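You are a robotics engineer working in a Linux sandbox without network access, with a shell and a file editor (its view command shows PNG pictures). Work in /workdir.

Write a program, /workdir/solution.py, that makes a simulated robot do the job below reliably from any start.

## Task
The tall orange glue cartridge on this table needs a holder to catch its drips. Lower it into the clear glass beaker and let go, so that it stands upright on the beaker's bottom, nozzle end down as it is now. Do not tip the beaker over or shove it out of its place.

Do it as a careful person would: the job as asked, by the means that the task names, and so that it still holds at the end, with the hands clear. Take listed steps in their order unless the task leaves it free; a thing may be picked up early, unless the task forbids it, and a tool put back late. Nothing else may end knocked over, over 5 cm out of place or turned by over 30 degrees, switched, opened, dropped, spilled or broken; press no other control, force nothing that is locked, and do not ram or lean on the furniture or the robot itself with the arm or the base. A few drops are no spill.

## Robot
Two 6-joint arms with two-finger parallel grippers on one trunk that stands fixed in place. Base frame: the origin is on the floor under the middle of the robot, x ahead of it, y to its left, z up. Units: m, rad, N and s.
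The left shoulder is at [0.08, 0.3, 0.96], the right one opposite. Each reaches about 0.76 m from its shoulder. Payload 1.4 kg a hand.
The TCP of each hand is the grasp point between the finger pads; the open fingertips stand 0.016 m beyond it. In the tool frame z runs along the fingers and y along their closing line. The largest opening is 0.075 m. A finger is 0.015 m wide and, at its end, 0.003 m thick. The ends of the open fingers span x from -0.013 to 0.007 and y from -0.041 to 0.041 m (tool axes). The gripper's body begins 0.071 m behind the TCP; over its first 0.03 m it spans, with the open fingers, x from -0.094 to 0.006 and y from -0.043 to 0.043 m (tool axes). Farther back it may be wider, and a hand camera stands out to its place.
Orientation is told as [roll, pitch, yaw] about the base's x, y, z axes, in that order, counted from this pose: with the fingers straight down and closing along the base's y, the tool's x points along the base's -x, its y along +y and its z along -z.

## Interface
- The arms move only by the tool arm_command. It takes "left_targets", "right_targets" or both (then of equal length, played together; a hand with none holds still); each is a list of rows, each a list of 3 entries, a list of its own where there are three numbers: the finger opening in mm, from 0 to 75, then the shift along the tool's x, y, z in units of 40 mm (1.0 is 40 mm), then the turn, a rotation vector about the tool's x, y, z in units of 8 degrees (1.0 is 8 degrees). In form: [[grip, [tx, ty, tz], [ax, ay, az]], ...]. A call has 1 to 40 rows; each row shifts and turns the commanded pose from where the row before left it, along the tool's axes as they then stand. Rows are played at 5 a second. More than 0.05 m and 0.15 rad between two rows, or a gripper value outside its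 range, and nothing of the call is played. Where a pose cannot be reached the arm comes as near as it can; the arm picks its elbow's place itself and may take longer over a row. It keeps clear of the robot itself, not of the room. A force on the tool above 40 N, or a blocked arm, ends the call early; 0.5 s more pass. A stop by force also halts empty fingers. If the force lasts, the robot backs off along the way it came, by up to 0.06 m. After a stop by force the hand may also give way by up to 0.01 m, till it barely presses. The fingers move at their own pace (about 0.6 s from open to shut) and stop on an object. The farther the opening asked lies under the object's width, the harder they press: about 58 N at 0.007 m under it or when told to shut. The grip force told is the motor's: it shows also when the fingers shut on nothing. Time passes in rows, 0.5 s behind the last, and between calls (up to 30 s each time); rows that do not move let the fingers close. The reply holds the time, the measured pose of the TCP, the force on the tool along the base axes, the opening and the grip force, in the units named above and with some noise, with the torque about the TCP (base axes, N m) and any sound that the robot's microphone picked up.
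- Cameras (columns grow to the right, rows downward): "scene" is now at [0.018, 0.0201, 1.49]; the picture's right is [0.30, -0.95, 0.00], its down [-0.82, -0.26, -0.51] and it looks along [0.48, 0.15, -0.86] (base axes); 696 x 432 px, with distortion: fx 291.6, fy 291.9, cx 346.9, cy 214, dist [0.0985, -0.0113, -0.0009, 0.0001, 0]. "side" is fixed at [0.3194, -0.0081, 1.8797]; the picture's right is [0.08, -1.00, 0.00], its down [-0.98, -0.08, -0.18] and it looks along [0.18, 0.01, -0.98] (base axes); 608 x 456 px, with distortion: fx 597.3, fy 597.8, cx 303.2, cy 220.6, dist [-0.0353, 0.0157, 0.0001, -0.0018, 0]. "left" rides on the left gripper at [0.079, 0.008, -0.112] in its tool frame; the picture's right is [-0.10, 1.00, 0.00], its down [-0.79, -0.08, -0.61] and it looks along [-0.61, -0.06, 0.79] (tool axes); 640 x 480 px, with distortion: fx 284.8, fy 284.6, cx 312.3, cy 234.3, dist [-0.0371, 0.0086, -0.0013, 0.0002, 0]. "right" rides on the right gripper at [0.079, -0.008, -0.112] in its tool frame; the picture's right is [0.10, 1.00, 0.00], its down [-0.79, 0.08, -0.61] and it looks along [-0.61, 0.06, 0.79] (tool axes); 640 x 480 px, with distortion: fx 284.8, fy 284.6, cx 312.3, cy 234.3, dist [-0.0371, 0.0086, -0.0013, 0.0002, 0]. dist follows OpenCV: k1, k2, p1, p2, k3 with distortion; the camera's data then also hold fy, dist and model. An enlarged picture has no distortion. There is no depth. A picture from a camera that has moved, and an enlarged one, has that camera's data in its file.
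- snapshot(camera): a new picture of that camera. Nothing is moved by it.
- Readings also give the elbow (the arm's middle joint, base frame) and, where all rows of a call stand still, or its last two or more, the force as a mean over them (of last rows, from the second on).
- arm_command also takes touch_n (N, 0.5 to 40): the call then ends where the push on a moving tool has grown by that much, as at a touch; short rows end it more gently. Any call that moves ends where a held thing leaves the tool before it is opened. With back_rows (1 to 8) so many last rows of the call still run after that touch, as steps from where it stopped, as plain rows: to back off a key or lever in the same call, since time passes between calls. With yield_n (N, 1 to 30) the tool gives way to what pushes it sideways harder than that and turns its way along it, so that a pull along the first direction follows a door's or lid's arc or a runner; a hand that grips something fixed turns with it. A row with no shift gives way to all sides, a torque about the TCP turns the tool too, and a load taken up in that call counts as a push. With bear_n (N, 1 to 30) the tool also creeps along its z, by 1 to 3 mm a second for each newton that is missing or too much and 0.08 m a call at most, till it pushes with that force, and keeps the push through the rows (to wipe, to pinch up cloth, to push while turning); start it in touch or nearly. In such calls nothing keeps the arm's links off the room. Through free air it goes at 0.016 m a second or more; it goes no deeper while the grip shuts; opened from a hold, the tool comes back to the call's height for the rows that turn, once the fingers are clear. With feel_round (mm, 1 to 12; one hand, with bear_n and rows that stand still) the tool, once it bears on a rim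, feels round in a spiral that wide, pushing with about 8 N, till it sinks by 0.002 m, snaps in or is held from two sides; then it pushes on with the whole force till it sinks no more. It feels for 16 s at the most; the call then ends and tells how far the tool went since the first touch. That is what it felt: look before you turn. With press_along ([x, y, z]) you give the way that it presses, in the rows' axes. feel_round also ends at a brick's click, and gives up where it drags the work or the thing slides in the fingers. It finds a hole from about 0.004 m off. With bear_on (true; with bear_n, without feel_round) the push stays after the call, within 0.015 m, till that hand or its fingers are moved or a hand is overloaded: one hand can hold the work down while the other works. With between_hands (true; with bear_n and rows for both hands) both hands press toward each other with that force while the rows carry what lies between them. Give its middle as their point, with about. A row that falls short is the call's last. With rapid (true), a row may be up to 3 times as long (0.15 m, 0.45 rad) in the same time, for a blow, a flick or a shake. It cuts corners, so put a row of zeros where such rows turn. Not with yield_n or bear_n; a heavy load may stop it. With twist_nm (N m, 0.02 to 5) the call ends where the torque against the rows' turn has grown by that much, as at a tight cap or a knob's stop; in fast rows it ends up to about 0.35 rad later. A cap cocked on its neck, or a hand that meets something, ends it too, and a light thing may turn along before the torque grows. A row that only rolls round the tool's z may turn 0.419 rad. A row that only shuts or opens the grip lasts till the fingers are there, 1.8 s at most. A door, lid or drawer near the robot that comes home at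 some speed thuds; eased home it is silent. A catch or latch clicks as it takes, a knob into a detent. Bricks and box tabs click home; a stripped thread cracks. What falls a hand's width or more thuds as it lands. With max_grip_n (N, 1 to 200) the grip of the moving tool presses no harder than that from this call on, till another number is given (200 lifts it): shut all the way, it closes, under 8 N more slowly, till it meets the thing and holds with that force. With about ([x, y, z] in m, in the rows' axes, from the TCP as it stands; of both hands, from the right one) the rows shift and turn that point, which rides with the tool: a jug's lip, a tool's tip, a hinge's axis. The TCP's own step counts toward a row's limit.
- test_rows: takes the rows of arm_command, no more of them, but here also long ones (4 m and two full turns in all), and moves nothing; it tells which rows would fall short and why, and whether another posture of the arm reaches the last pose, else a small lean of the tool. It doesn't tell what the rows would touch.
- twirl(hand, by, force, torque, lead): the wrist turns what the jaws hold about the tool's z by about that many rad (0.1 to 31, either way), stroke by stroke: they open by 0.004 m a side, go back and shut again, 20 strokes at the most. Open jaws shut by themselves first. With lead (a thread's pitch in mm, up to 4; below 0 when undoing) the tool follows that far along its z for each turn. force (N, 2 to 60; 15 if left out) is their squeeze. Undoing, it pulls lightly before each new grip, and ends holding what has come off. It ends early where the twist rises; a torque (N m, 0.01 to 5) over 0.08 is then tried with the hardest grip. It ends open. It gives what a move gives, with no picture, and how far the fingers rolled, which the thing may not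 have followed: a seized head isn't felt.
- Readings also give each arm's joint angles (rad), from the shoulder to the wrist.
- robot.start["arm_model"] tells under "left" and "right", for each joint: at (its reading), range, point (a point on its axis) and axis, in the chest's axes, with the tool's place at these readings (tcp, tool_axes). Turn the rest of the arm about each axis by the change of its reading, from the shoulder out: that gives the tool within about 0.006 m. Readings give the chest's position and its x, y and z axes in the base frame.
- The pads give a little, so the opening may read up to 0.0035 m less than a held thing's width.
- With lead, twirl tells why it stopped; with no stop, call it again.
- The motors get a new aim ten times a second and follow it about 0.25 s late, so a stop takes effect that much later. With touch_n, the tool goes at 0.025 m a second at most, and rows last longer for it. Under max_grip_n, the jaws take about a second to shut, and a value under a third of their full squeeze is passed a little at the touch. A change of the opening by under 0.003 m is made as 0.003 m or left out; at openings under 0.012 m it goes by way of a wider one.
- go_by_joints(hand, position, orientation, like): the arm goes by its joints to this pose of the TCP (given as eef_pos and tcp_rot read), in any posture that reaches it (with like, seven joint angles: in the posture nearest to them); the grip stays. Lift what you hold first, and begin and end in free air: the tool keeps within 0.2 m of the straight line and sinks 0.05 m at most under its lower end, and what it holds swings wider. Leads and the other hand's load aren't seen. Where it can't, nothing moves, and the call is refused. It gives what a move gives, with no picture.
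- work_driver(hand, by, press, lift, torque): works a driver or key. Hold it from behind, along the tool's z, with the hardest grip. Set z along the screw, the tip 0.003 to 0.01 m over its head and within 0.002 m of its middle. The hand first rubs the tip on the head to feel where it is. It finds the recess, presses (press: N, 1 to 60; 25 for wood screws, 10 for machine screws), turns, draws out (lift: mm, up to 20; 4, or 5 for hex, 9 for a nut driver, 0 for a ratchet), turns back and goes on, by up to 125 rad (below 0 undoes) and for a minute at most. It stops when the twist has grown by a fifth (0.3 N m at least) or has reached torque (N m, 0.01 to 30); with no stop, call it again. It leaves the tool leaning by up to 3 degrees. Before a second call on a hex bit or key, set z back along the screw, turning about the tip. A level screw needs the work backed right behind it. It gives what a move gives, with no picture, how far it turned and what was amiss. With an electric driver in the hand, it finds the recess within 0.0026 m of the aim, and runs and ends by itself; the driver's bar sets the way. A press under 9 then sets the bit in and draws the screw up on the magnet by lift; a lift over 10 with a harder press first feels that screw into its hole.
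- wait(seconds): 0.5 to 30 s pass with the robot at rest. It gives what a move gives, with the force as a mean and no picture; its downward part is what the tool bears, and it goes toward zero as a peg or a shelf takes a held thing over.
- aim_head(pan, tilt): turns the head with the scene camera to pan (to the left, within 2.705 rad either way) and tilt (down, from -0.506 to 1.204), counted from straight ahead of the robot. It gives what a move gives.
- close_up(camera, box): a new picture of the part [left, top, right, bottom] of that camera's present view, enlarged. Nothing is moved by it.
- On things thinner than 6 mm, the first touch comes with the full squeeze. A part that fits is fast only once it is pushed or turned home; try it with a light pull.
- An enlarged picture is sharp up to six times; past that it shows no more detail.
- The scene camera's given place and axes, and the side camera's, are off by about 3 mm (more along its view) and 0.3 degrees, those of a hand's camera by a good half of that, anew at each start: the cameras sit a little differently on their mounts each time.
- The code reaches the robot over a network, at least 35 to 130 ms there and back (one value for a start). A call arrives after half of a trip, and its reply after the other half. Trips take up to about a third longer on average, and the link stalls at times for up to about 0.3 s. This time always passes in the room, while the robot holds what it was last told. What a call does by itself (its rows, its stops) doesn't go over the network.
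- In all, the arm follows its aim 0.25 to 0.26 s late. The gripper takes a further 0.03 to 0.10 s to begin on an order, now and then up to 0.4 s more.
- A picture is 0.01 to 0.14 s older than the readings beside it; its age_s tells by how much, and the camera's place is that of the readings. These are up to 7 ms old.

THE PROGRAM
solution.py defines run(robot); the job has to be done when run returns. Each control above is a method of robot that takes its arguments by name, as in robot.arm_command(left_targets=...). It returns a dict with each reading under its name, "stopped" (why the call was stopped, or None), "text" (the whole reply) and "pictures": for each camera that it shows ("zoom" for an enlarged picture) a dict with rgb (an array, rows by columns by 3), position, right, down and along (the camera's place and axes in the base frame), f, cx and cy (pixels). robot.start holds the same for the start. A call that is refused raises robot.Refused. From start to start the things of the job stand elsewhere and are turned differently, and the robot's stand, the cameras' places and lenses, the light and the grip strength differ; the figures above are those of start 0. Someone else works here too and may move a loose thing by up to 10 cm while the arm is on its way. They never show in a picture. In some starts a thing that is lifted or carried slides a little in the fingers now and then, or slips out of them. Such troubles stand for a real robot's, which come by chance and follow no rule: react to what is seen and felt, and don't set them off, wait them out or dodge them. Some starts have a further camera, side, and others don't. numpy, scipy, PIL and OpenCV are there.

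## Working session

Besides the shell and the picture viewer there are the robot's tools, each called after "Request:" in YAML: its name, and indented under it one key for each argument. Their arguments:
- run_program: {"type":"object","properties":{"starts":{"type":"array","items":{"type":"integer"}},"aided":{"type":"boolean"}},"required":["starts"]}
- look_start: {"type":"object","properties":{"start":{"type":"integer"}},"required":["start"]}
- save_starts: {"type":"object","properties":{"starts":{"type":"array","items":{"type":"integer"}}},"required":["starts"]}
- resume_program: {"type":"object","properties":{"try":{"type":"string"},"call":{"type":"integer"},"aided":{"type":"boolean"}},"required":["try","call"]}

Start 0 reads:
time: 0.0
left_eef_pos: [0.398, 0.2974, 0.8856]
left_tcp_rot: [-0.005, -0.005, -0.009]
left_force: [-0.4, -0.2, -0.5]
left_ft_torque: [0.01, -0.03, -0.01]
left_finger_gap: 0.075
left_finger_force: 0.1
left_joint angles: [0.005, 0.466, 0.0, 1.627, 1.045, 1.566, -0.003]
left_elbow: [0.199, 0.2989, 1.1959]
right_eef_pos: [0.3983, -0.2991, 0.8844]
right_tcp_rot: [0.005, -0.007, 0.005]
right_force: [0.2, -0.1, -0.4]
right_ft_torque: [0.0, -0.01, 0.0]
right_finger_gap: 0.075
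right_finger_force: 0.0
right_joint angles: [0.0, 0.466, 0.0, 1.63, 1.04, 1.566, -0.005]
right_elbow: [0.1989, -0.3003, 1.196]
chest position: [0.0, -0.0001, 0.9599]
chest axes: [[1.0, 0.0, 0.0], [0.0, 1.0, 0.0], [0.0, 0.0, 1.0]]
head pan, tilt: [0.304, 1.04]
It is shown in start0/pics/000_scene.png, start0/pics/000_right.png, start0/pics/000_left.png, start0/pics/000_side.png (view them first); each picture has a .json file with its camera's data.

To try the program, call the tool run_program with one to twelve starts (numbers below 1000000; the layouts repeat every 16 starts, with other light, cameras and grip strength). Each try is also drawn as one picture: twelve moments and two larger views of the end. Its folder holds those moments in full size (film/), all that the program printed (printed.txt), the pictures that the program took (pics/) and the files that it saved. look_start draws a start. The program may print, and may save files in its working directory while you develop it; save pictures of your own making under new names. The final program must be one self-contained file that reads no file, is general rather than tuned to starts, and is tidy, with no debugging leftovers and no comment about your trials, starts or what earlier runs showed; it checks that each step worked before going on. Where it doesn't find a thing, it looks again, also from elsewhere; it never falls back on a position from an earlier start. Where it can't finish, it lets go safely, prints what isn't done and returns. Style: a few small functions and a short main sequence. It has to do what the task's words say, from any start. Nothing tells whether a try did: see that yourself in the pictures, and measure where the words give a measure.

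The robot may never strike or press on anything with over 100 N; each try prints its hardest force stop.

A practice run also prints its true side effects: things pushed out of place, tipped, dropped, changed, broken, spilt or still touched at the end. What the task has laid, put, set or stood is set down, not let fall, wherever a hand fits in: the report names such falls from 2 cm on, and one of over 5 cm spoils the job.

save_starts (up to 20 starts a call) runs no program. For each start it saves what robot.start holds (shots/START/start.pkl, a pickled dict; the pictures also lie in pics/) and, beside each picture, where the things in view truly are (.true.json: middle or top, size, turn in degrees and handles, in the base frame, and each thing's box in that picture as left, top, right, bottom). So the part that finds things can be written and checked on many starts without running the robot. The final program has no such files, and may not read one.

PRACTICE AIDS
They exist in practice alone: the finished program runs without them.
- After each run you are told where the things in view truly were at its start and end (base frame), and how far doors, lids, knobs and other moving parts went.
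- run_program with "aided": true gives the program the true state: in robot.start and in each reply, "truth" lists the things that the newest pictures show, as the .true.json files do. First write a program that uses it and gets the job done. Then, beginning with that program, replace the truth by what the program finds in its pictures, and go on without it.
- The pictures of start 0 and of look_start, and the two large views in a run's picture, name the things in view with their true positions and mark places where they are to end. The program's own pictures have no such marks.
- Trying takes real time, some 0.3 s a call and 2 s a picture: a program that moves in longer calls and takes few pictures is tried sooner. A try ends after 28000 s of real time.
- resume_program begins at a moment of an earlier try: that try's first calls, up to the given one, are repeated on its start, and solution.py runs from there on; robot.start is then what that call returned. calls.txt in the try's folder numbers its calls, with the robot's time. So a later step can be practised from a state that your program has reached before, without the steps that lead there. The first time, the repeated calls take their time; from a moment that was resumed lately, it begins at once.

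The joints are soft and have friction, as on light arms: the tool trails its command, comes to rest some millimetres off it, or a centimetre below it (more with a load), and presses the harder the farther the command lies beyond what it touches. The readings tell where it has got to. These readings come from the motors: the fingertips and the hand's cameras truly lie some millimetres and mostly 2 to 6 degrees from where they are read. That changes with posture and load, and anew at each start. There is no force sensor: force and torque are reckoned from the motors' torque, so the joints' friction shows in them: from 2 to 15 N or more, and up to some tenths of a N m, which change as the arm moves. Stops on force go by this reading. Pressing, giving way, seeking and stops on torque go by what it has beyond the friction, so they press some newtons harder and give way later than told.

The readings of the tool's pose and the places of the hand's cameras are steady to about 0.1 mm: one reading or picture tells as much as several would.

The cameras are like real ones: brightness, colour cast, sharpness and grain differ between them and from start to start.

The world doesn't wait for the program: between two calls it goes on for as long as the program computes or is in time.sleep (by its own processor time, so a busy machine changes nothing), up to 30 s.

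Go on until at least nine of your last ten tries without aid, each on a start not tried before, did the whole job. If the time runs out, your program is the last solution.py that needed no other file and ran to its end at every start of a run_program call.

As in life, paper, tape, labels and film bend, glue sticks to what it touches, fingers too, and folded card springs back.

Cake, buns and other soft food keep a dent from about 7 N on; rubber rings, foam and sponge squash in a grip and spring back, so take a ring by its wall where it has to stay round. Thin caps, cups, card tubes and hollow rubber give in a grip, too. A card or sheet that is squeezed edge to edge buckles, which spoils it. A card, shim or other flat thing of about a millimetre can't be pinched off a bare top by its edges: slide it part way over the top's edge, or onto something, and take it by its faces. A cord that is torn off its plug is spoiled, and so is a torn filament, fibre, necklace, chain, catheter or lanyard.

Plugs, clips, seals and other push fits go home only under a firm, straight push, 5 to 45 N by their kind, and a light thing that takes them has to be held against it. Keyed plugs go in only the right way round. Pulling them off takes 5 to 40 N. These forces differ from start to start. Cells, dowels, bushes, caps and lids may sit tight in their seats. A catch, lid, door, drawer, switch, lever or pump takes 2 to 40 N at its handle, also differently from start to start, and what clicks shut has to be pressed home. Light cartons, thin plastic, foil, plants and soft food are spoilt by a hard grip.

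```bash
cd /workdir; ls -laR . | head -50; cat start0/pics/*.json; nproc; python3 -c "import cv2, scipy, numpy; print(cv2.__version__, scipy.__version__, numpy.__version__)"; pip list 2>/dev/null
```

```text
.:
total 16
drwxr-xr-x  4 agent agent 4096 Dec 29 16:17 .
drwxr-xr-x 22 root  root  4096 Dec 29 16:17 ..
drwxr-xr-x  2 agent agent 4096 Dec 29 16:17 pics
drwxr-xr-x  3 agent agent 4096 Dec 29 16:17 start0

./pics:
total 8
drwxr-xr-x 2 agent agent 4096 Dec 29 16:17 .
drwxr-xr-x 4 agent agent 4096 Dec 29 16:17 ..

./start0:
total 12
drwxr-xr-x 3 agent agent 4096 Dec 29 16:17 .
drwxr-xr-x 4 agent agent 4096 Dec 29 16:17 ..
drwxr-xr-x 2 agent agent 4096 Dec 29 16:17 pics

./start0/pics:
total 1436
drwxr-xr-x 2 agent agent   4096 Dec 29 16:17 .
drwxr-xr-x 3 agent agent   4096 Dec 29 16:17 ..
-rw-r--r-- 1 agent agent    277 Jan  1  1970 000_left.json
-rw-r--r-- 1 agent agent 344626 Jan  1  1970 000_left.png
-rw-r--r-- 1 agent agent    276 Jan  1  1970 000_right.json
-rw-r--r-- 1 agent agent 342060 Jan  1  1970 000_right.png
-rw-r--r-- 1 agent agent    272 Jan  1  1970 000_scene.json
-rw-r--r-- 1 agent agent 376712 Jan  1  1970 000_scene.png
-rw-r--r-- 1 agent agent    278 Jan  1  1970 000_side.json
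-rw-r--r-- 1 agent agent 375590 Jan  1  1970 000_side.png
{"position": [0.3179, 0.3065, 0.9976], "right": [0.1077, 0.9942, -0.0059], "down": [0.7838, -0.0813, 0.6157], "along": [0.6116, -0.071, -0.788], "f": 284.8, "cx": 312.3, "cy": 234.3, "fy": 284.6, "dist": [-0.0371, 0.0086, -0.0013, 0.0002, 0], "model": "radial", "age_s": 0.046}{"position": [0.3189, -0.3088, 0.9965], "right": [-0.1019, 0.9948, 0.0043], "down": [0.7832, 0.0776, 0.617], "along": [0.6135, 0.0663, -0.787], "f": 284.8, "cx": 312.3, "cy": 234.3, "fy": 284.6, "dist": [-0.0371, 0.0086, -0.0013, 0.0002, 0], "model": "radial", "age_s": 0.032}{"position": [0.018, 0.0201, 1.49], "right": [0.2995, -0.9541, 0.0], "down": [-0.823, -0.2583, -0.506], "along": [0.4828, 0.1515, -0.8625], "f": 291.6, "cx": 346.9, "cy": 214.0, "fy": 291.9, "dist": [0.0985, -0.0113, -0.0009, 0.0001, 0], "model": "radial", "age_s": 0.041}{"position": [0.3194, -0.0081, 1.8797], "right": [0.0767, -0.9971, 0.0], "down": [-0.9799, -0.0754, -0.1849], "along": [0.1844, 0.0142, -0.9828], "f": 597.3, "cx": 303.2, "cy": 220.6, "fy": 597.8, "dist": [-0.0353, 0.0157, 0.0001, -0.0018, 0], "model": "radial", "age_s": 0.099}2
4.12.0 1.16.1 2.3.5
```

View /workdir/start0/pics/000_scene.png

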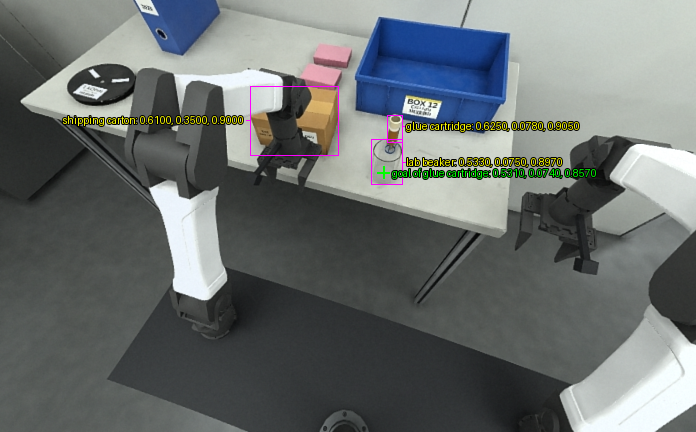

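View /workdir/start0/pics/000_side.png

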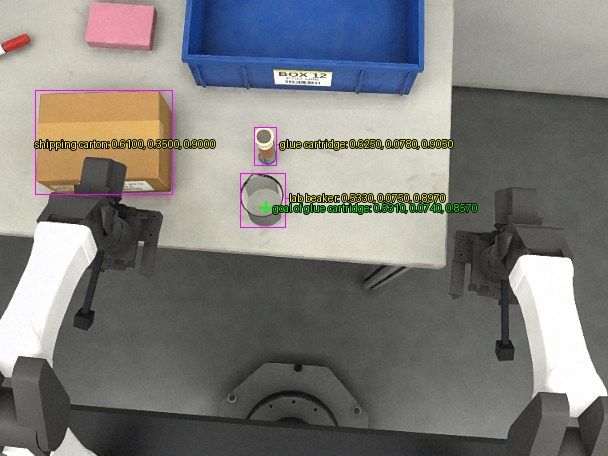

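View /workdir/start0/pics/000_left.png

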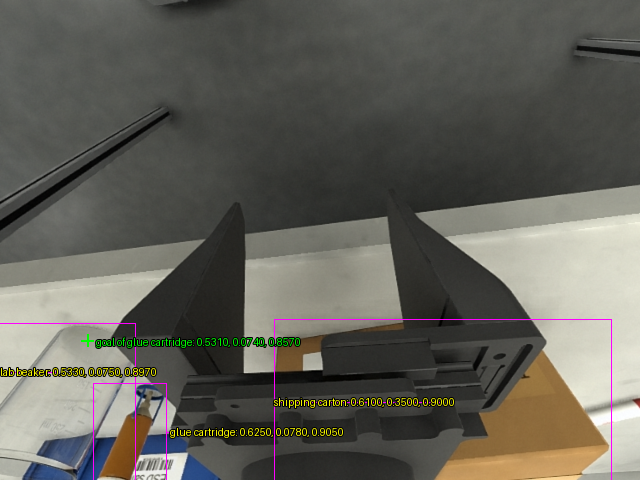

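View /workdir/start0/pics/000_right.png

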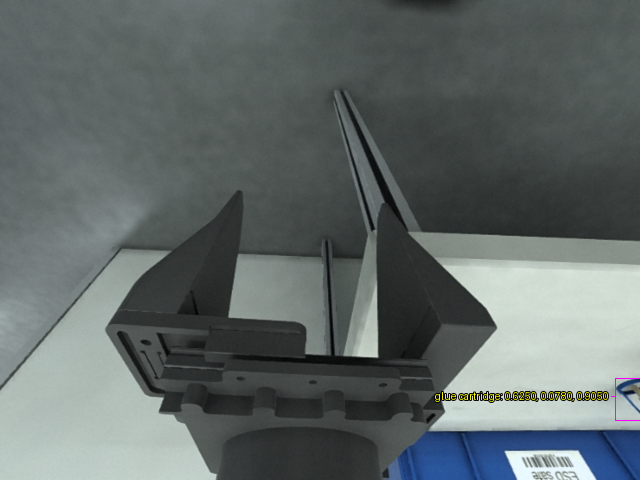

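Request:
save_starts:
  starts: [0,1,2,3,4,5,6,7,8,9,10,11,12,13,14,15]

```text
shots/0: start.pkl, pics/000_scene.true.json, pics/000_right.true.json, pics/000_left.true.json, pics/000_side.true.json
shots/1: start.pkl, pics/000_scene.true.json, pics/000_right.true.json, pics/000_left.true.json, pics/000_side.true.json
shots/2: start.pkl, pics/000_scene.true.json, pics/000_right.true.json, pics/000_left.true.json, pics/000_side.true.json
shots/3: start.pkl, pics/000_scene.true.json, pics/000_right.true.json, pics/000_left.true.json, pics/000_side.true.json
shots/4: start.pkl, pics/000_scene.true.json, pics/000_right.true.json, pics/000_left.true.json, pics/000_side.true.json
shots/5: start.pkl, pics/000_scene.true.json, pics/000_right.true.json, pics/000_left.true.json, pics/000_side.true.json
shots/6: start.pkl, pics/000_scene.true.json, pics/000_right.true.json, pics/000_left.true.json, pics/000_side.true.json
shots/7: start.pkl, pics/000_scene.true.json, pics/000_right.true.json, pics/000_left.true.json, pics/000_side.true.json
shots/8: start.pkl, pics/000_scene.true.json, pics/000_right.true.json, pics/000_left.true.json, pics/000_side.true.json
shots/9: start.pkl, pics/000_scene.true.json, pics/000_right.true.json, pics/000_left.true.json, pics/000_side.true.json
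shots/10: start.pkl, pics/000_scene.true.json, pics/000_right.true.json, pics/000_left.true.json, pics/000_side.true.json
shots/11: start.pkl, pics/000_scene.true.json, pics/000_right.true.json, pics/000_left.true.json, pics/000_side.true.json
shots/12: start.pkl, pics/000_scene.true.json, pics/000_right.true.json, pics/000_left.true.json, pics/000_side.true.json
shots/13: start.pkl, pics/000_scene.true.json, pics/000_right.true.json, pics/000_left.true.json, pics/000_side.true.json
shots/14: start.pkl, pics/000_scene.true.json, pics/000_right.true.json, pics/000_left.true.json, pics/000_side.true.json
shots/15: start.pkl, pics/000_scene.true.json, pics/000_right.true.json, pics/000_left.true.json, pics/000_side.true.json
```

```bash
cd /workdir; ls shots/0/pics; cat shots/0/pics/000_scene.true.json; echo; python3 -c "
import pickle, json
s=pickle.load(open('shots/0/start.pkl','rb'))
for k,v in s.items():
    if k=='pictures':
        for c,p in v.items(): print(c,{a:(b if a!='rgb' else b.shape) for a,b in p.items()})
    else: print(k, repr(v))
"
```

```text
000_left.json
000_left.png
000_left.true.json
000_right.json
000_right.png
000_right.true.json
000_scene.json
000_scene.png
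000_scene.true.json
000_side.json
000_side.png
000_side.true.json
{"time_s": 0.0, "things": [{"name": "glue cartridge", "centre": [0.625, 0.078, 0.905], "size": [0.032, 0.032, 0.11], "yaw": 23.0, "tilt": 0, "foot_top_z": [0.85, 0.96], "box": [387, 115, 402, 142]}, {"name": "lab beaker", "centre": [0.533, 0.075, 0.897], "size": [0.075, 0.071, 0.095], "yaw": -153.0, "tilt": 0, "foot_top_z": [0.85, 0.945], "box": [371, 139, 402, 184]}, {"name": "shipping carton", "centre": [0.61, 0.35, 0.9], "size": [0.2, 0.15, 0.1], "yaw": -84.0, "tilt": 0, "foot_top_z": [0.85, 0.95], "box": [250, 86, 338, 155]}]}
stopped None
text 'time: 0.0\nleft_eef_pos: [0.398, 0.2974, 0.8856]\nleft_tcp_rot: [-0.005, -0.005, -0.009]\nleft_force: [-0.4, -0.2, -0.5]\nleft_ft_torque: [0.01, -0.03, -0.01]\nleft_finger_gap: 0.075\nleft_finger_force: 0.1\nleft_joint angles: [0.005, 0.466, 0.0, 1.627, 1.045, 1.566, -0.003]\nleft_elbow: [0.199, 0.2989, 1.1959]\nright_eef_pos: [0.3983, -0.2991, 0.8844]\nright_tcp_rot: [0.005, -0.007, 0.005]\nright_force: [0.2, -0.1, -0.4]\nright_ft_torque: [0.0, -0.01, 0.0]\nright_finger_gap: 0.075\nright_finger_force: 0.0\nright_joint angles: [0.0, 0.466, 0.0, 1.63, 1.04, 1.566, -0.005]\nright_elbow: [0.1989, -0.3003, 1.196]\nchest position: [0.0, -0.0001, 0.9599]\nchest axes: [[1.0, 0.0, 0.0], [0.0, 1.0, 0.0], [0.0, 0.0, 1.0]]\nhead pan, tilt: [0.304, 1.04]'
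time 0.0
left_eef_pos [0.398, 0.2974, 0.8856]
left_tcp_rot [-0.005, -0.005, -0.009]
left_force [-0.4, -0.2, -0.5]
left_ft_torque [0.01, -0.03, -0.01]
left_finger_gap 0.075
left_finger_force 0.1
left_joint angles [0.005, 0.466, 0.0, 1.627, 1.045, 1.566, -0.003]
left_elbow [0.199, 0.2989, 1.1959]
right_eef_pos [0.3983, -0.2991, 0.8844]
right_tcp_rot [0.005, -0.007, 0.005]
right_force [0.2, -0.1, -0.4]
right_ft_torque [0.0, -0.01, 0.0]
right_finger_gap 0.075
right_finger_force 0.0
right_joint angles [0.0, 0.466, 0.0, 1.63, 1.04, 1.566, -0.005]
right_elbow [0.1989, -0.3003, 1.196]
chest position [0.0, -0.0001, 0.9599]
chest axes [[1.0, 0.0, 0.0], [0.0, 1.0, 0.0], [0.0, 0.0, 1.0]]
head pan, tilt [0.304, 1.04]
scene {'position': array([0.018 , 0.0201, 1.49  ]), 'right': array([ 0.2995, -0.9541,  0.    ]), 'down': array([-0.823 , -0.2583, -0.506 ]), 'along': array([ 0.4828,  0.1515, -0.8625]), 'f': 291.6, 'cx': 346.9, 'cy': 214.0, 'fy': 291.9, 'dist': array([ 0.0985, -0.0113, -0.0009,  0.0001,  0.    ]), 'model': 'radial', 'age_s': 0.041, 'rgb': (432, 696, 3)}
right {'position': array([ 0.3189, -0.3088,  0.9965]), 'right': array([-0.1019,  0.9948,  0.0043]), 'down': array([0.7832, 0.0776, 0.617 ]), 'along': array([ 0.6135,  0.0663, -0.787 ]), 'f': 284.8, 'cx': 312.3, 'cy': 234.3, 'fy': 284.6, 'dist': array([-0.0371,  0.0086, -0.0013,  0.0002,  0.    ]), 'model': 'radial', 'age_s': 0.032, 'rgb': (480, 640, 3)}
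left {'position': array([0.3179, 0.3065, 0.9976]), 'right': array([ 0.1077,  0.9942, -0.0059]), 'down': array([ 0.7838, -0.0813,  0.6157]), 'along': array([ 0.6116, -0.071 , -0.788 ]), 'f': 284.8, 'cx': 312.3, 'cy': 234.3, 'fy': 284.6, 'dist': array([-0.0371,  0.0086, -0.0013,  0.0002,  0.    ]), 'model': 'radial', 'age_s': 0.046, 'rgb': (480, 640, 3)}
side {'position': array([ 0.3194, -0.0081,  1.8797]), 'right': array([ 0.0767, -0.9971,  0.    ]), 'down': array([-0.9799, -0.0754, -0.1849]), 'along': array([ 0.1844,  0.0142, -0.9828]), 'f': 597.3, 'cx': 303.2, 'cy': 220.6, 'fy': 597.8, 'dist': array([-0.0353,  0.0157,  0.0001, -0.0018,  0.    ]), 'model': 'radial', 'age_s': 0.099, 'rgb': (456, 608, 3)}
arm_model {'left': {'at': [0.00541, 0.46583, 0.0, 1.62612, 1.04528, 1.56539, -0.00384], 'range': [[-2.58309, 3.01942], [-1.53589, 2.05949], [0.0, 0.0], [0.03491, 3.05433], [-1.53589, 1.53589], [0.03491, 3.10669], [-2.05949, 2.05949]], 'point': [[0.06, 0.3, -0.0409], [0.08, 0.2999, 0.0], [0.08, 0.2999, 0.0], [0.1986, 0.2992, 0.2359], [0.4409, 0.2979, 0.166], [0.4807, 0.2978, 0.0921], [0.4414, 0.2978, 0.0567]], 'axis': [[0.0, 0.0, -1.0], [0.0053, 1.0, 0.0], [0.0, 0.0, 0.0], [0.0053, 1.0, 0.0], [0.0053, 1.0, 0.0], [1.0, -0.0053, 0.0045], [-0.0045, 0.0054, 1.0]], 'slides': [False, False, False, False, False, False, False], 'tcp': [0.398, 0.2975, -0.0745], 'tool_axes': [[-1.0, 0.0092, -0.0045], [0.0092, 0.9999, -0.0054], [0.0045, -0.0054, -1.0]]}, 'right': {'at': [0.0, 0.46635, 0.0, 1.62926, 1.03952, 1.56469, -0.00541], 'range': [[-2.58309, 3.01942], [-1.53589, 2.05949], [0.0, 0.0], [0.03491, 3.05433], [-1.53589, 1.53589], [0.03491, 3.10669], [-2.05949, 2.05949]], 'point': [[0.06, -0.3, -0.0409], [0.08, -0.3, 0.0], [0.08, -0.3, 0.0], [0.1987, -0.3, 0.2358], [0.4408, -0.2999, 0.1649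], [0.4808, -0.3, 0.0912], [0.4415, -0.2998, 0.0556]], 'axis': [[0.0, 0.0, 1.0], [-0.0001, 1.0, 0.0], [0.0, 0.0, 0.0], [-0.0001, 1.0, 0.0], [-0.0001, 1.0, 0.0], [-1.0, -0.0001, -0.0064], [0.0064, 0.006, -1.0]], 'slides': [False, False, False, False, False, False, False], 'tcp': [0.3983, -0.2992, -0.0756], 'tool_axes': [[-1.0, -0.0055, -0.0064], [-0.0055, 1.0, 0.006], [0.0064, 0.006, -1.0]]}}
```

```bash
cd /workdir; python3 -c "
import pickle, json
for i in range(16):
    s=pickle.load(open(f'shots/{i}/start.pkl','rb'))
    print(i, list(s['pictures']), s['left_eef_pos'], s['right_eef_pos'], s.get('head pan, tilt'), s['chest position'])
    t=json.load(open(f'shots/{i}/pics/000_scene.true.json'))
    print('   ',json.dumps(t)[:900])
"
```

```text
0 ['scene', 'right', 'left', 'side'] [0.398, 0.2974, 0.8856] [0.3983, -0.2991, 0.8844] [0.304, 1.04] [0.0, -0.0001, 0.9599]
    {"time_s": 0.0, "things": [{"name": "glue cartridge", "centre": [0.625, 0.078, 0.905], "size": [0.032, 0.032, 0.11], "yaw": 23.0, "tilt": 0, "foot_top_z": [0.85, 0.96], "box": [387, 115, 402, 142]}, {"name": "lab beaker", "centre": [0.533, 0.075, 0.897], "size": [0.075, 0.071, 0.095], "yaw": -153.0, "tilt": 0, "foot_top_z": [0.85, 0.945], "box": [371, 139, 402, 184]}, {"name": "shipping carton", "centre": [0.61, 0.35, 0.9], "size": [0.2, 0.15, 0.1], "yaw": -84.0, "tilt": 0, "foot_top_z": [0.85, 0.95], "box": [250, 86, 338, 155]}]}
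1 ['scene', 'right', 'left', 'side'] [0.3977, 0.3003, 0.8853] [0.3984, -0.298, 0.8847] [-0.255, 0.611] [0.0001, 0.0001, 0.96]
    {"time_s": 0.0, "things": [{"name": "glue cartridge", "centre": [0.698, 0.037, 0.905], "size": [0.032, 0.032, 0.11], "yaw": 93.0, "tilt": 0, "foot_top_z": [0.85, 0.96], "box": [273, 245, 288, 275]}, {"name": "lab beaker", "centre": [0.676, -0.054, 0.897], "size": [0.075, 0.071, 0.095], "yaw": 6.0, "tilt": 0, "foot_top_z": [0.85, 0.945], "box": [296, 243, 319, 278]}, {"name": "shipping carton", "centre": [0.61, 0.3, 0.9], "size": [0.2, 0.15, 0.1], "yaw": -84.0, "tilt": 0, "foot_top_z": [0.85, 0.95], "box": [151, 261, 229, 335]}, {"name": "component reel", "centre": [0.589, 0.704, 0.858], "size": [0.178, 0.178, 0.016], "yaw": -91.0, "tilt": 0, "foot_top_z": [0.85, 0.866], "box": [-33, 327, 21, 351]}]}
2 ['scene', 'right', 'left', 'side'] [0.3958, 0.3008, 0.8873] [0.3975, -0.2969, 0.8844] [-0.387, 1.061] [0.0001, 0.0001, 0.96]
    {"time_s": 0.0, "things": [{"name": "glue cartridge", "centre": [0.486, 0.092, 0.905], "size": [0.032, 0.032, 0.11], "yaw": 54.0, "tilt": 0, "foot_top_z": [0.85, 0.96], "box": [209, 171, 240, 209]}, {"name": "lab beaker", "centre": [0.524, -0.109, 0.897], "size": [0.075, 0.071, 0.095], "yaw": 158.0, "tilt": 0, "foot_top_z": [0.85, 0.945], "box": [285, 133, 318, 179]}, {"name": "shipping carton", "centre": [0.61, 0.3, 0.9], "size": [0.2, 0.15, 0.1], "yaw": -84.0, "tilt": 0, "foot_top_z": [0.85, 0.95], "box": [69, 126, 187, 211]}, {"name": "component reel", "centre": [0.589, 0.704, 0.858], "size": [0.178, 0.178, 0.016], "yaw": -91.0, "tilt": 0, "foot_top_z": [0.85, 0.866]}]}
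3 ['scene', 'right', 'left', 'side'] [0.3073, 0.3032, 0.8855] [0.3068, -0.2998, 0.8843] [-0.134, 0.984] [0.0001, -0.0003, 0.96]
    {"time_s": 0.0, "things": [{"name": "glue cartridge", "centre": [0.466, -0.134, 0.905], "size": [0.032, 0.032, 0.11], "yaw": 141.0, "tilt": 0, "foot_top_z": [0.85, 0.96], "box": [365, 175, 380, 212]}, {"name": "lab beaker", "centre": [0.484, -0.308, 0.897], "size": [0.075, 0.071, 0.095], "yaw": -107.0, "tilt": 0, "foot_top_z": [0.85, 0.945], "box": [420, 161, 453, 199]}, {"name": "shipping carton", "centre": [0.51, 0.25, 0.9], "size": [0.2, 0.15, 0.1], "yaw": -84.0, "tilt": 0, "foot_top_z": [0.85, 0.95], "box": [163, 156, 267, 235]}, {"name": "component reel", "centre": [0.489, 0.654, 0.858], "size": [0.178, 0.178, 0.016], "yaw": -91.0, "tilt": 0, "foot_top_z": [0.85, 0.866], "box": [33, 238, 84, 268]}, {"name": "foam pad", "centre": [0.75, 0.27, 0.863], "corners": [[0.789, 0.211, 0.867], [0.789, 0.329, 0.867], [0.711, 0.329, 0.866], [0.711, 0.211, 0.866]], "top_z": 0.875, "box": [200, 1
4 ['scene', 'right', 'left', 'side'] [0.3057, 0.2976, 0.8853] [0.3974, -0.3005, 0.8851] [0.073, 0.949] [0.0, -0.0, 0.9599]
    {"time_s": 0.0, "things": [{"name": "glue cartridge", "centre": [0.425, 0.098, 0.905], "size": [0.032, 0.032, 0.11], "yaw": 48.0, "tilt": 0, "foot_top_z": [0.85, 0.96], "box": [307, 199, 326, 240]}, {"name": "lab beaker", "centre": [0.46, -0.06, 0.897], "size": [0.075, 0.071, 0.095], "yaw": 155.0, "tilt": 0, "foot_top_z": [0.85, 0.945], "box": [372, 188, 407, 238]}, {"name": "shipping carton", "centre": [0.56, 0.35, 0.9], "size": [0.2, 0.15, 0.1], "yaw": -84.0, "tilt": 0, "foot_top_z": [0.85, 0.95], "box": [169, 131, 270, 206]}]}
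5 ['scene', 'right', 'left', 'side'] [0.3064, 0.2999, 0.8854] [0.398, -0.3032, 0.8845] [0.028, 0.719] [0.0001, -0.0, 0.9601]
    {"time_s": 0.0, "things": [{"name": "glue cartridge", "centre": [0.601, 0.066, 0.905], "size": [0.032, 0.032, 0.11], "yaw": 155.0, "tilt": 0, "foot_top_z": [0.85, 0.96], "box": [320, 231, 335, 272]}, {"name": "lab beaker", "centre": [0.601, -0.191, 0.897], "size": [0.075, 0.071, 0.095], "yaw": -62.0, "tilt": 0, "foot_top_z": [0.85, 0.945], "box": [417, 232, 453, 279]}, {"name": "shipping carton", "centre": [0.56, 0.3, 0.9], "size": [0.2, 0.15, 0.1], "yaw": -84.0, "tilt": 0, "foot_top_z": [0.85, 0.95], "box": [179, 226, 277, 306]}]}
6 ['scene', 'right', 'left', 'side'] [0.307, 0.3006, 0.886] [0.3981, -0.2977, 0.8844] [0.318, 0.937] [0.0001, 0.0, 0.9599]
    {"time_s": 0.0, "things": [{"name": "glue cartridge", "centre": [0.526, 0.074, 0.905], "size": [0.032, 0.032, 0.11], "yaw": 180.0, "tilt": 0, "foot_top_z": [0.85, 0.96], "box": [383, 177, 401, 215]}, {"name": "lab beaker", "centre": [0.522, -0.079, 0.897], "size": [0.075, 0.071, 0.095], "yaw": 43.0, "tilt": 0, "foot_top_z": [0.85, 0.945], "box": [433, 191, 474, 237]}, {"name": "shipping carton", "centre": [0.56, 0.3, 0.9], "size": [0.2, 0.15, 0.1], "yaw": -84.0, "tilt": 0, "foot_top_z": [0.85, 0.95], "box": [276, 132, 355, 207]}]}
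7 ['scene', 'right', 'left', 'side'] [0.3062, 0.3, 0.8844] [0.3973, -0.302, 0.8845] [-0.126, 0.859] [-0.0, 0.0001, 0.96]
    {"time_s": 0.0, "things": [{"name": "glue cartridge", "centre": [0.594, 0.081, 0.905], "size": [0.032, 0.032, 0.11], "yaw": -140.0, "tilt": 0, "foot_top_z": [0.85, 0.96], "box": [271, 185, 291, 226]}, {"name": "lab beaker", "centre": [0.4, -0.087, 0.897], "size": [0.075, 0.071, 0.095], "yaw": 112.0, "tilt": 0, "foot_top_z": [0.85, 0.945], "box": [344, 241, 379, 294]}, {"name": "shipping carton", "centre": [0.51, 0.3, 0.9], "size": [0.2, 0.15, 0.1], "yaw": -84.0, "tilt": 0, "foot_top_z": [0.85, 0.95], "box": [137, 199, 235, 285]}, {"name": "component reel", "centre": [0.489, 0.704, 0.858], "size": [0.178, 0.178, 0.016], "yaw": -91.0, "tilt": 0, "foot_top_z": [0.85, 0.866]}, {"name": "foam pad", "centre": [0.75, 0.32, 0.863], "corners": [[0.789, 0.261, 0.867], [0.789, 0.379, 0.867], [0.711, 0.379, 0.866], [0.711, 0.261, 0.866]], "top_z": 0.875, "box": [167, 168, 221, 198]}]}
8 ['scene', 'right', 'left', 'side'] [0.3976, 0.301, 0.8856] [0.3995, -0.2977, 0.8845] [-0.379, 0.702] [-0.0, -0.0001, 0.9601]
    {"time_s": 0.0, "things": [{"name": "glue cartridge", "centre": [0.575, 0.062, 0.905], "size": [0.032, 0.032, 0.11], "yaw": 45.0, "tilt": 0, "foot_top_z": [0.85, 0.96], "box": [205, 264, 233, 307]}, {"name": "lab beaker", "centre": [0.621, -0.092, 0.897], "size": [0.075, 0.071, 0.095], "yaw": -102.0, "tilt": 0, "foot_top_z": [0.85, 0.945], "box": [265, 232, 299, 277]}, {"name": "shipping carton", "centre": [0.61, 0.35, 0.9], "size": [0.2, 0.15, 0.1], "yaw": -84.0, "tilt": 0, "foot_top_z": [0.85, 0.95], "box": [-28, 261, 136, 395]}]}
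9 ['scene', 'right', 'left', 'side'] [0.3059, 0.3014, 0.8848] [0.3971, -0.3004, 0.8848] [-0.08, 0.712] [-0.0001, -0.0001, 0.9599]
    {"time_s": 0.0, "things": [{"name": "glue cartridge", "centre": [0.468, 0.056, 0.905], "size": [0.032, 0.032, 0.11], "yaw": 43.0, "tilt": 0, "foot_top_z": [0.85, 0.96], "box": [294, 276, 313, 318]}, {"name": "lab beaker", "centre": [0.547, -0.118, 0.897], "size": [0.075, 0.071, 0.095], "yaw": -48.0, "tilt": 0, "foot_top_z": [0.85, 0.945], "box": [362, 241, 394, 290]}, {"name": "shipping carton", "centre": [0.56, 0.3, 0.9], "size": [0.2, 0.15, 0.1], "yaw": -84.0, "tilt": 0, "foot_top_z": [0.85, 0.95], "box": [143, 231, 249, 321]}]}
10 ['scene', 'right', 'left', 'side'] [0.3062, 0.2997, 0.8851] [0.398, -0.2977, 0.8841] [0.154, 0.78] [0.0001, 0.0, 0.9599]
    {"time_s": 0.0, "things": [{"name": "glue cartridge", "centre": [0.517, 0.125, 0.905], "size": [0.032, 0.032, 0.11], "yaw": -12.0, "tilt": 0, "foot_top_z": [0.85, 0.96], "box": [329, 225, 340, 255]}, {"name": "lab beaker", "centre": [0.537, -0.067, 0.897], "size": [0.075, 0.071, 0.095], "yaw": -106.0, "tilt": 0, "foot_top_z": [0.85, 0.945], "box": [385, 226, 412, 263]}, {"name": "shipping carton", "centre": [0.56, 0.3, 0.9], "size": [0.2, 0.15, 0.1], "yaw": -84.0, "tilt": 0, "foot_top_z": [0.85, 0.95], "box": [253, 199, 319, 254]}]}
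11 ['scene', 'right', 'left', 'side'] [0.3066, 0.3009, 0.8842] [0.3989, -0.3022, 0.8841] [0.096, 0.942] [0.0, 0.0001, 0.96]
    {"time_s": 0.0, "things": [{"name": "glue cartridge", "centre": [0.659, 0.025, 0.905], "size": [0.032, 0.032, 0.11], "yaw": 30.0, "tilt": 0, "foot_top_z": [0.85, 0.96], "box": [356, 150, 367, 180]}, {"name": "lab beaker", "centre": [0.541, -0.13, 0.897], "size": [0.075, 0.071, 0.095], "yaw": -7.0, "tilt": 0, "foot_top_z": [0.85, 0.945], "box": [395, 177, 424, 213]}, {"name": "shipping carton", "centre": [0.56, 0.25, 0.9], "size": [0.2, 0.15, 0.1], "yaw": -84.0, "tilt": 0, "foot_top_z": [0.85, 0.95], "box": [252, 155, 323, 211]}, {"name": "component reel", "centre": [0.539, 0.654, 0.858], "size": [0.178, 0.178, 0.016], "yaw": -91.0, "tilt": 0, "foot_top_z": [0.85, 0.866], "box": [144, 166, 189, 181]}]}
12 ['scene', 'right', 'left', 'side'] [0.3061, 0.2998, 0.8845] [0.3979, -0.3028, 0.8845] [0.384, 0.84] [0.0002, -0.0, 0.9599]
    {"time_s": 0.0, "things": [{"name": "glue cartridge", "centre": [0.405, 0.087, 0.905], "size": [0.032, 0.032, 0.11], "yaw": 101.0, "tilt": 0, "foot_top_z": [0.85, 0.96], "box": [371, 244, 387, 276]}, {"name": "lab beaker", "centre": [0.537, -0.089, 0.897], "size": [0.075, 0.071, 0.095], "yaw": 130.0, "tilt": 0, "foot_top_z": [0.85, 0.945], "box": [435, 226, 472, 265]}, {"name": "shipping carton", "centre": [0.51, 0.3, 0.9], "size": [0.2, 0.15, 0.1], "yaw": -84.0, "tilt": 0, "foot_top_z": [0.85, 0.95], "box": [300, 182, 361, 248]}, {"name": "foam pad", "centre": [0.75, 0.32, 0.863], "corners": [[0.789, 0.261, 0.867], [0.789, 0.379, 0.867], [0.711, 0.379, 0.866], [0.711, 0.261, 0.866]], "top_z": 0.875, "box": [328, 164, 364, 187]}, {"name": "component reel", "centre": [0.489, 0.704, 0.858], "size": [0.178, 0.178, 0.016], "yaw":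 -91.0, "tilt": 0, "foot_top_z": [0.85, 0.866], "box": [200, 17
13 ['scene', 'right', 'left', 'side'] [0.307, 0.3004, 0.8851] [0.3972, -0.2976, 0.8846] [0.136, 0.997] [-0.0002, 0.0002, 0.9597]
    {"time_s": 0.0, "things": [{"name": "glue cartridge", "centre": [0.443, 0.104, 0.905], "size": [0.032, 0.032, 0.11], "yaw": 164.0, "tilt": 0, "foot_top_z": [0.85, 0.96], "box": [319, 172, 337, 216]}, {"name": "lab beaker", "centre": [0.513, -0.05, 0.897], "size": [0.075, 0.071, 0.095], "yaw": 132.0, "tilt": 0, "foot_top_z": [0.85, 0.945], "box": [385, 152, 424, 204]}, {"name": "shipping carton", "centre": [0.51, 0.3, 0.9], "size": [0.2, 0.15, 0.1], "yaw": -84.0, "tilt": 0, "foot_top_z": [0.85, 0.95], "box": [212, 120, 297, 203]}, {"name": "component reel", "centre": [0.489, 0.704, 0.858], "size": [0.178, 0.178, 0.016], "yaw": -91.0, "tilt": 0, "foot_top_z": [0.85, 0.866]}, {"name": "foam pad", "centre": [0.75, 0.32, 0.863], "corners": [[0.789, 0.261, 0.867], [0.789, 0.379, 0.867], [0.711, 0.379, 0.866], [0.711, 0.261, 0.866]], "top_z": 0.875, "box": [240, 87, 294, 119]}]}
14 ['scene', 'right', 'left', 'side'] [0.3055, 0.3001, 0.8842] [0.3976, -0.2998, 0.8841] [-0.145, 0.981] [-0.0, 0.0001, 0.9602]
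    {"time_s": 0.0, "things": [{"name": "glue cartridge", "centre": [0.661, 0.133, 0.905], "size": [0.032, 0.032, 0.11], "yaw": 95.0, "tilt": 0, "foot_top_z": [0.85, 0.96], "box": [235, 117, 260, 161]}, {"name": "lab beaker", "centre": [0.541, -0.051, 0.897], "size": [0.075, 0.071, 0.095], "yaw": 10.0, "tilt": 0, "foot_top_z": [0.85, 0.945], "box": [313, 145, 346, 196]}, {"name": "shipping carton", "centre": [0.56, 0.3, 0.9], "size": [0.2, 0.15, 0.1], "yaw": -84.0, "tilt": 0, "foot_top_z": [0.85, 0.95], "box": [105, 132, 226, 228]}]}
15 ['scene', 'right', 'left', 'side'] [0.3981, 0.3004, 0.8851] [0.3969, -0.2972, 0.8844] [-0.093, 0.656] [0.0001, -0.0002, 0.9599]
    {"time_s": 0.0, "things": [{"name": "glue cartridge", "centre": [0.534, 0.118, 0.905], "size": [0.032, 0.032, 0.11], "yaw": 145.0, "tilt": 0, "foot_top_z": [0.85, 0.96], "box": [277, 267, 295, 303]}, {"name": "lab beaker", "centre": [0.592, -0.127, 0.897], "size": [0.075, 0.071, 0.095], "yaw": 124.0, "tilt": 0, "foot_top_z": [0.85, 0.945], "box": [358, 246, 383, 284]}, {"name": "shipping carton", "centre": [0.61, 0.35, 0.9], "size": [0.2, 0.15, 0.1], "yaw": -84.0, "tilt": 0, "foot_top_z": [0.85, 0.95], "box": [149, 238, 250, 314]}]}
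```

```bash
cd /workdir; mkdir -p tmp; cat > tmp/mont.py <<'E'
import pickle, json, cv2, numpy as np
for cam in ['scene','side']:
  for part in range(2):
    ims=[]
    for i in range(part*8,part*8+8):
        s=pickle.load(open(f'shots/{i}/start.pkl','rb'))
        im=s['pictures'][cam]['rgb'][:,:,::-1].copy()
        print(i,cam,im.shape,s['pictures'][cam]['f'],s['pictures'][cam]['position'])
        im=cv2.resize(im,(640,int(640*im.shape[0]/im.shape[1])))
        c=np.zeros((480,640,3),np.uint8); c[:min(480,im.shape[0])]=im[:480]
        cv2.putText(c,str(i),(5,25),0,1,(0,0,255),2)
        ims.append(c)
    ims.append(ims[0]*0)
    cv2.imwrite(f'tmp/m_{cam}{part}.png',np.vstack([np.hstack(ims[k*3:k*3+3]) for k in range(3)]))
E
python3 tmp/mont.py
```

```text
0 scene (432, 696, 3) 291.6 [0.018  0.0201 1.49  ]
1 scene (432, 696, 3) 254.9 [ 0.0392 -0.0221  1.5238]
2 scene (432, 696, 3) 293.1 [ 0.0149 -0.0248  1.4886]
3 scene (432, 696, 3) 289.0 [ 0.0239 -0.0094  1.4939]
4 scene (432, 696, 3) 326.5 [0.0265 0.0052 1.4963]
5 scene (432, 696, 3) 333.5 [0.0381 0.0024 1.5145]
6 scene (432, 696, 3) 303.7 [0.0237 0.023  1.4972]
7 scene (432, 696, 3) 329.9 [ 0.0311 -0.0097  1.5032]
8 scene (432, 696, 3) 327.0 [ 0.0329 -0.0313  1.516 ]
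9 scene (432, 696, 3) 330.7 [ 0.0381 -0.0068  1.5151]
10 scene (432, 696, 3) 248.1 [0.0346 0.0124 1.5095]
11 scene (432, 696, 3) 247.5 [0.0268 0.007  1.4969]
12 scene (432, 696, 3) 258.5 [0.027  0.0295 1.5048]
13 scene (432, 696, 3) 348.1 [0.0233 0.0095 1.493 ]
14 scene (432, 696, 3) 340.3 [ 0.024  -0.0102  1.4941]
15 scene (432, 696, 3) 271.7 [ 0.0402 -0.008   1.5199]
0 side (456, 608, 3) 597.3 [ 0.3194 -0.0081  1.8797]
1 side (456, 608, 3) 597.3 [ 0.2571 -0.0234  1.8661]
2 side (456, 608, 3) 597.3 [ 0.1889 -0.0533  1.8562]
3 side (456, 608, 3) 597.3 [0.1948 0.0217 1.8974]
4 side (456, 608, 3) 597.3 [0.1508 0.0158 1.8688]
5 side (456, 608, 3) 597.3 [0.3384 0.0068 1.9162]
6 side (456, 608, 3) 574.1 [0.2445 0.1282 1.8746]
7 side (456, 608, 3) 597.3 [ 0.0435 -0.1163  2.1914]
8 side (456, 608, 3) 597.3 [ 0.526  -0.2422  1.8618]
9 side (456, 608, 3) 524.3 [0.1684 0.1427 1.8546]
10 side (456, 608, 3) 547.2 [0.1467 0.1728 1.8387]
11 side (456, 608, 3) 597.3 [ 0.2635 -0.0979  1.8971]
12 side (456, 608, 3) 584.3 [ 0.5461 -0.1875  1.8545]
13 side (456, 608, 3) 597.3 [ 0.3017 -0.2063  1.8637]
14 side (456, 608, 3) 597.3 [ 0.5525 -0.117   1.92  ]
15 side (456, 608, 3) 597.3 [ 0.3953 -0.0481  1.8891]
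```

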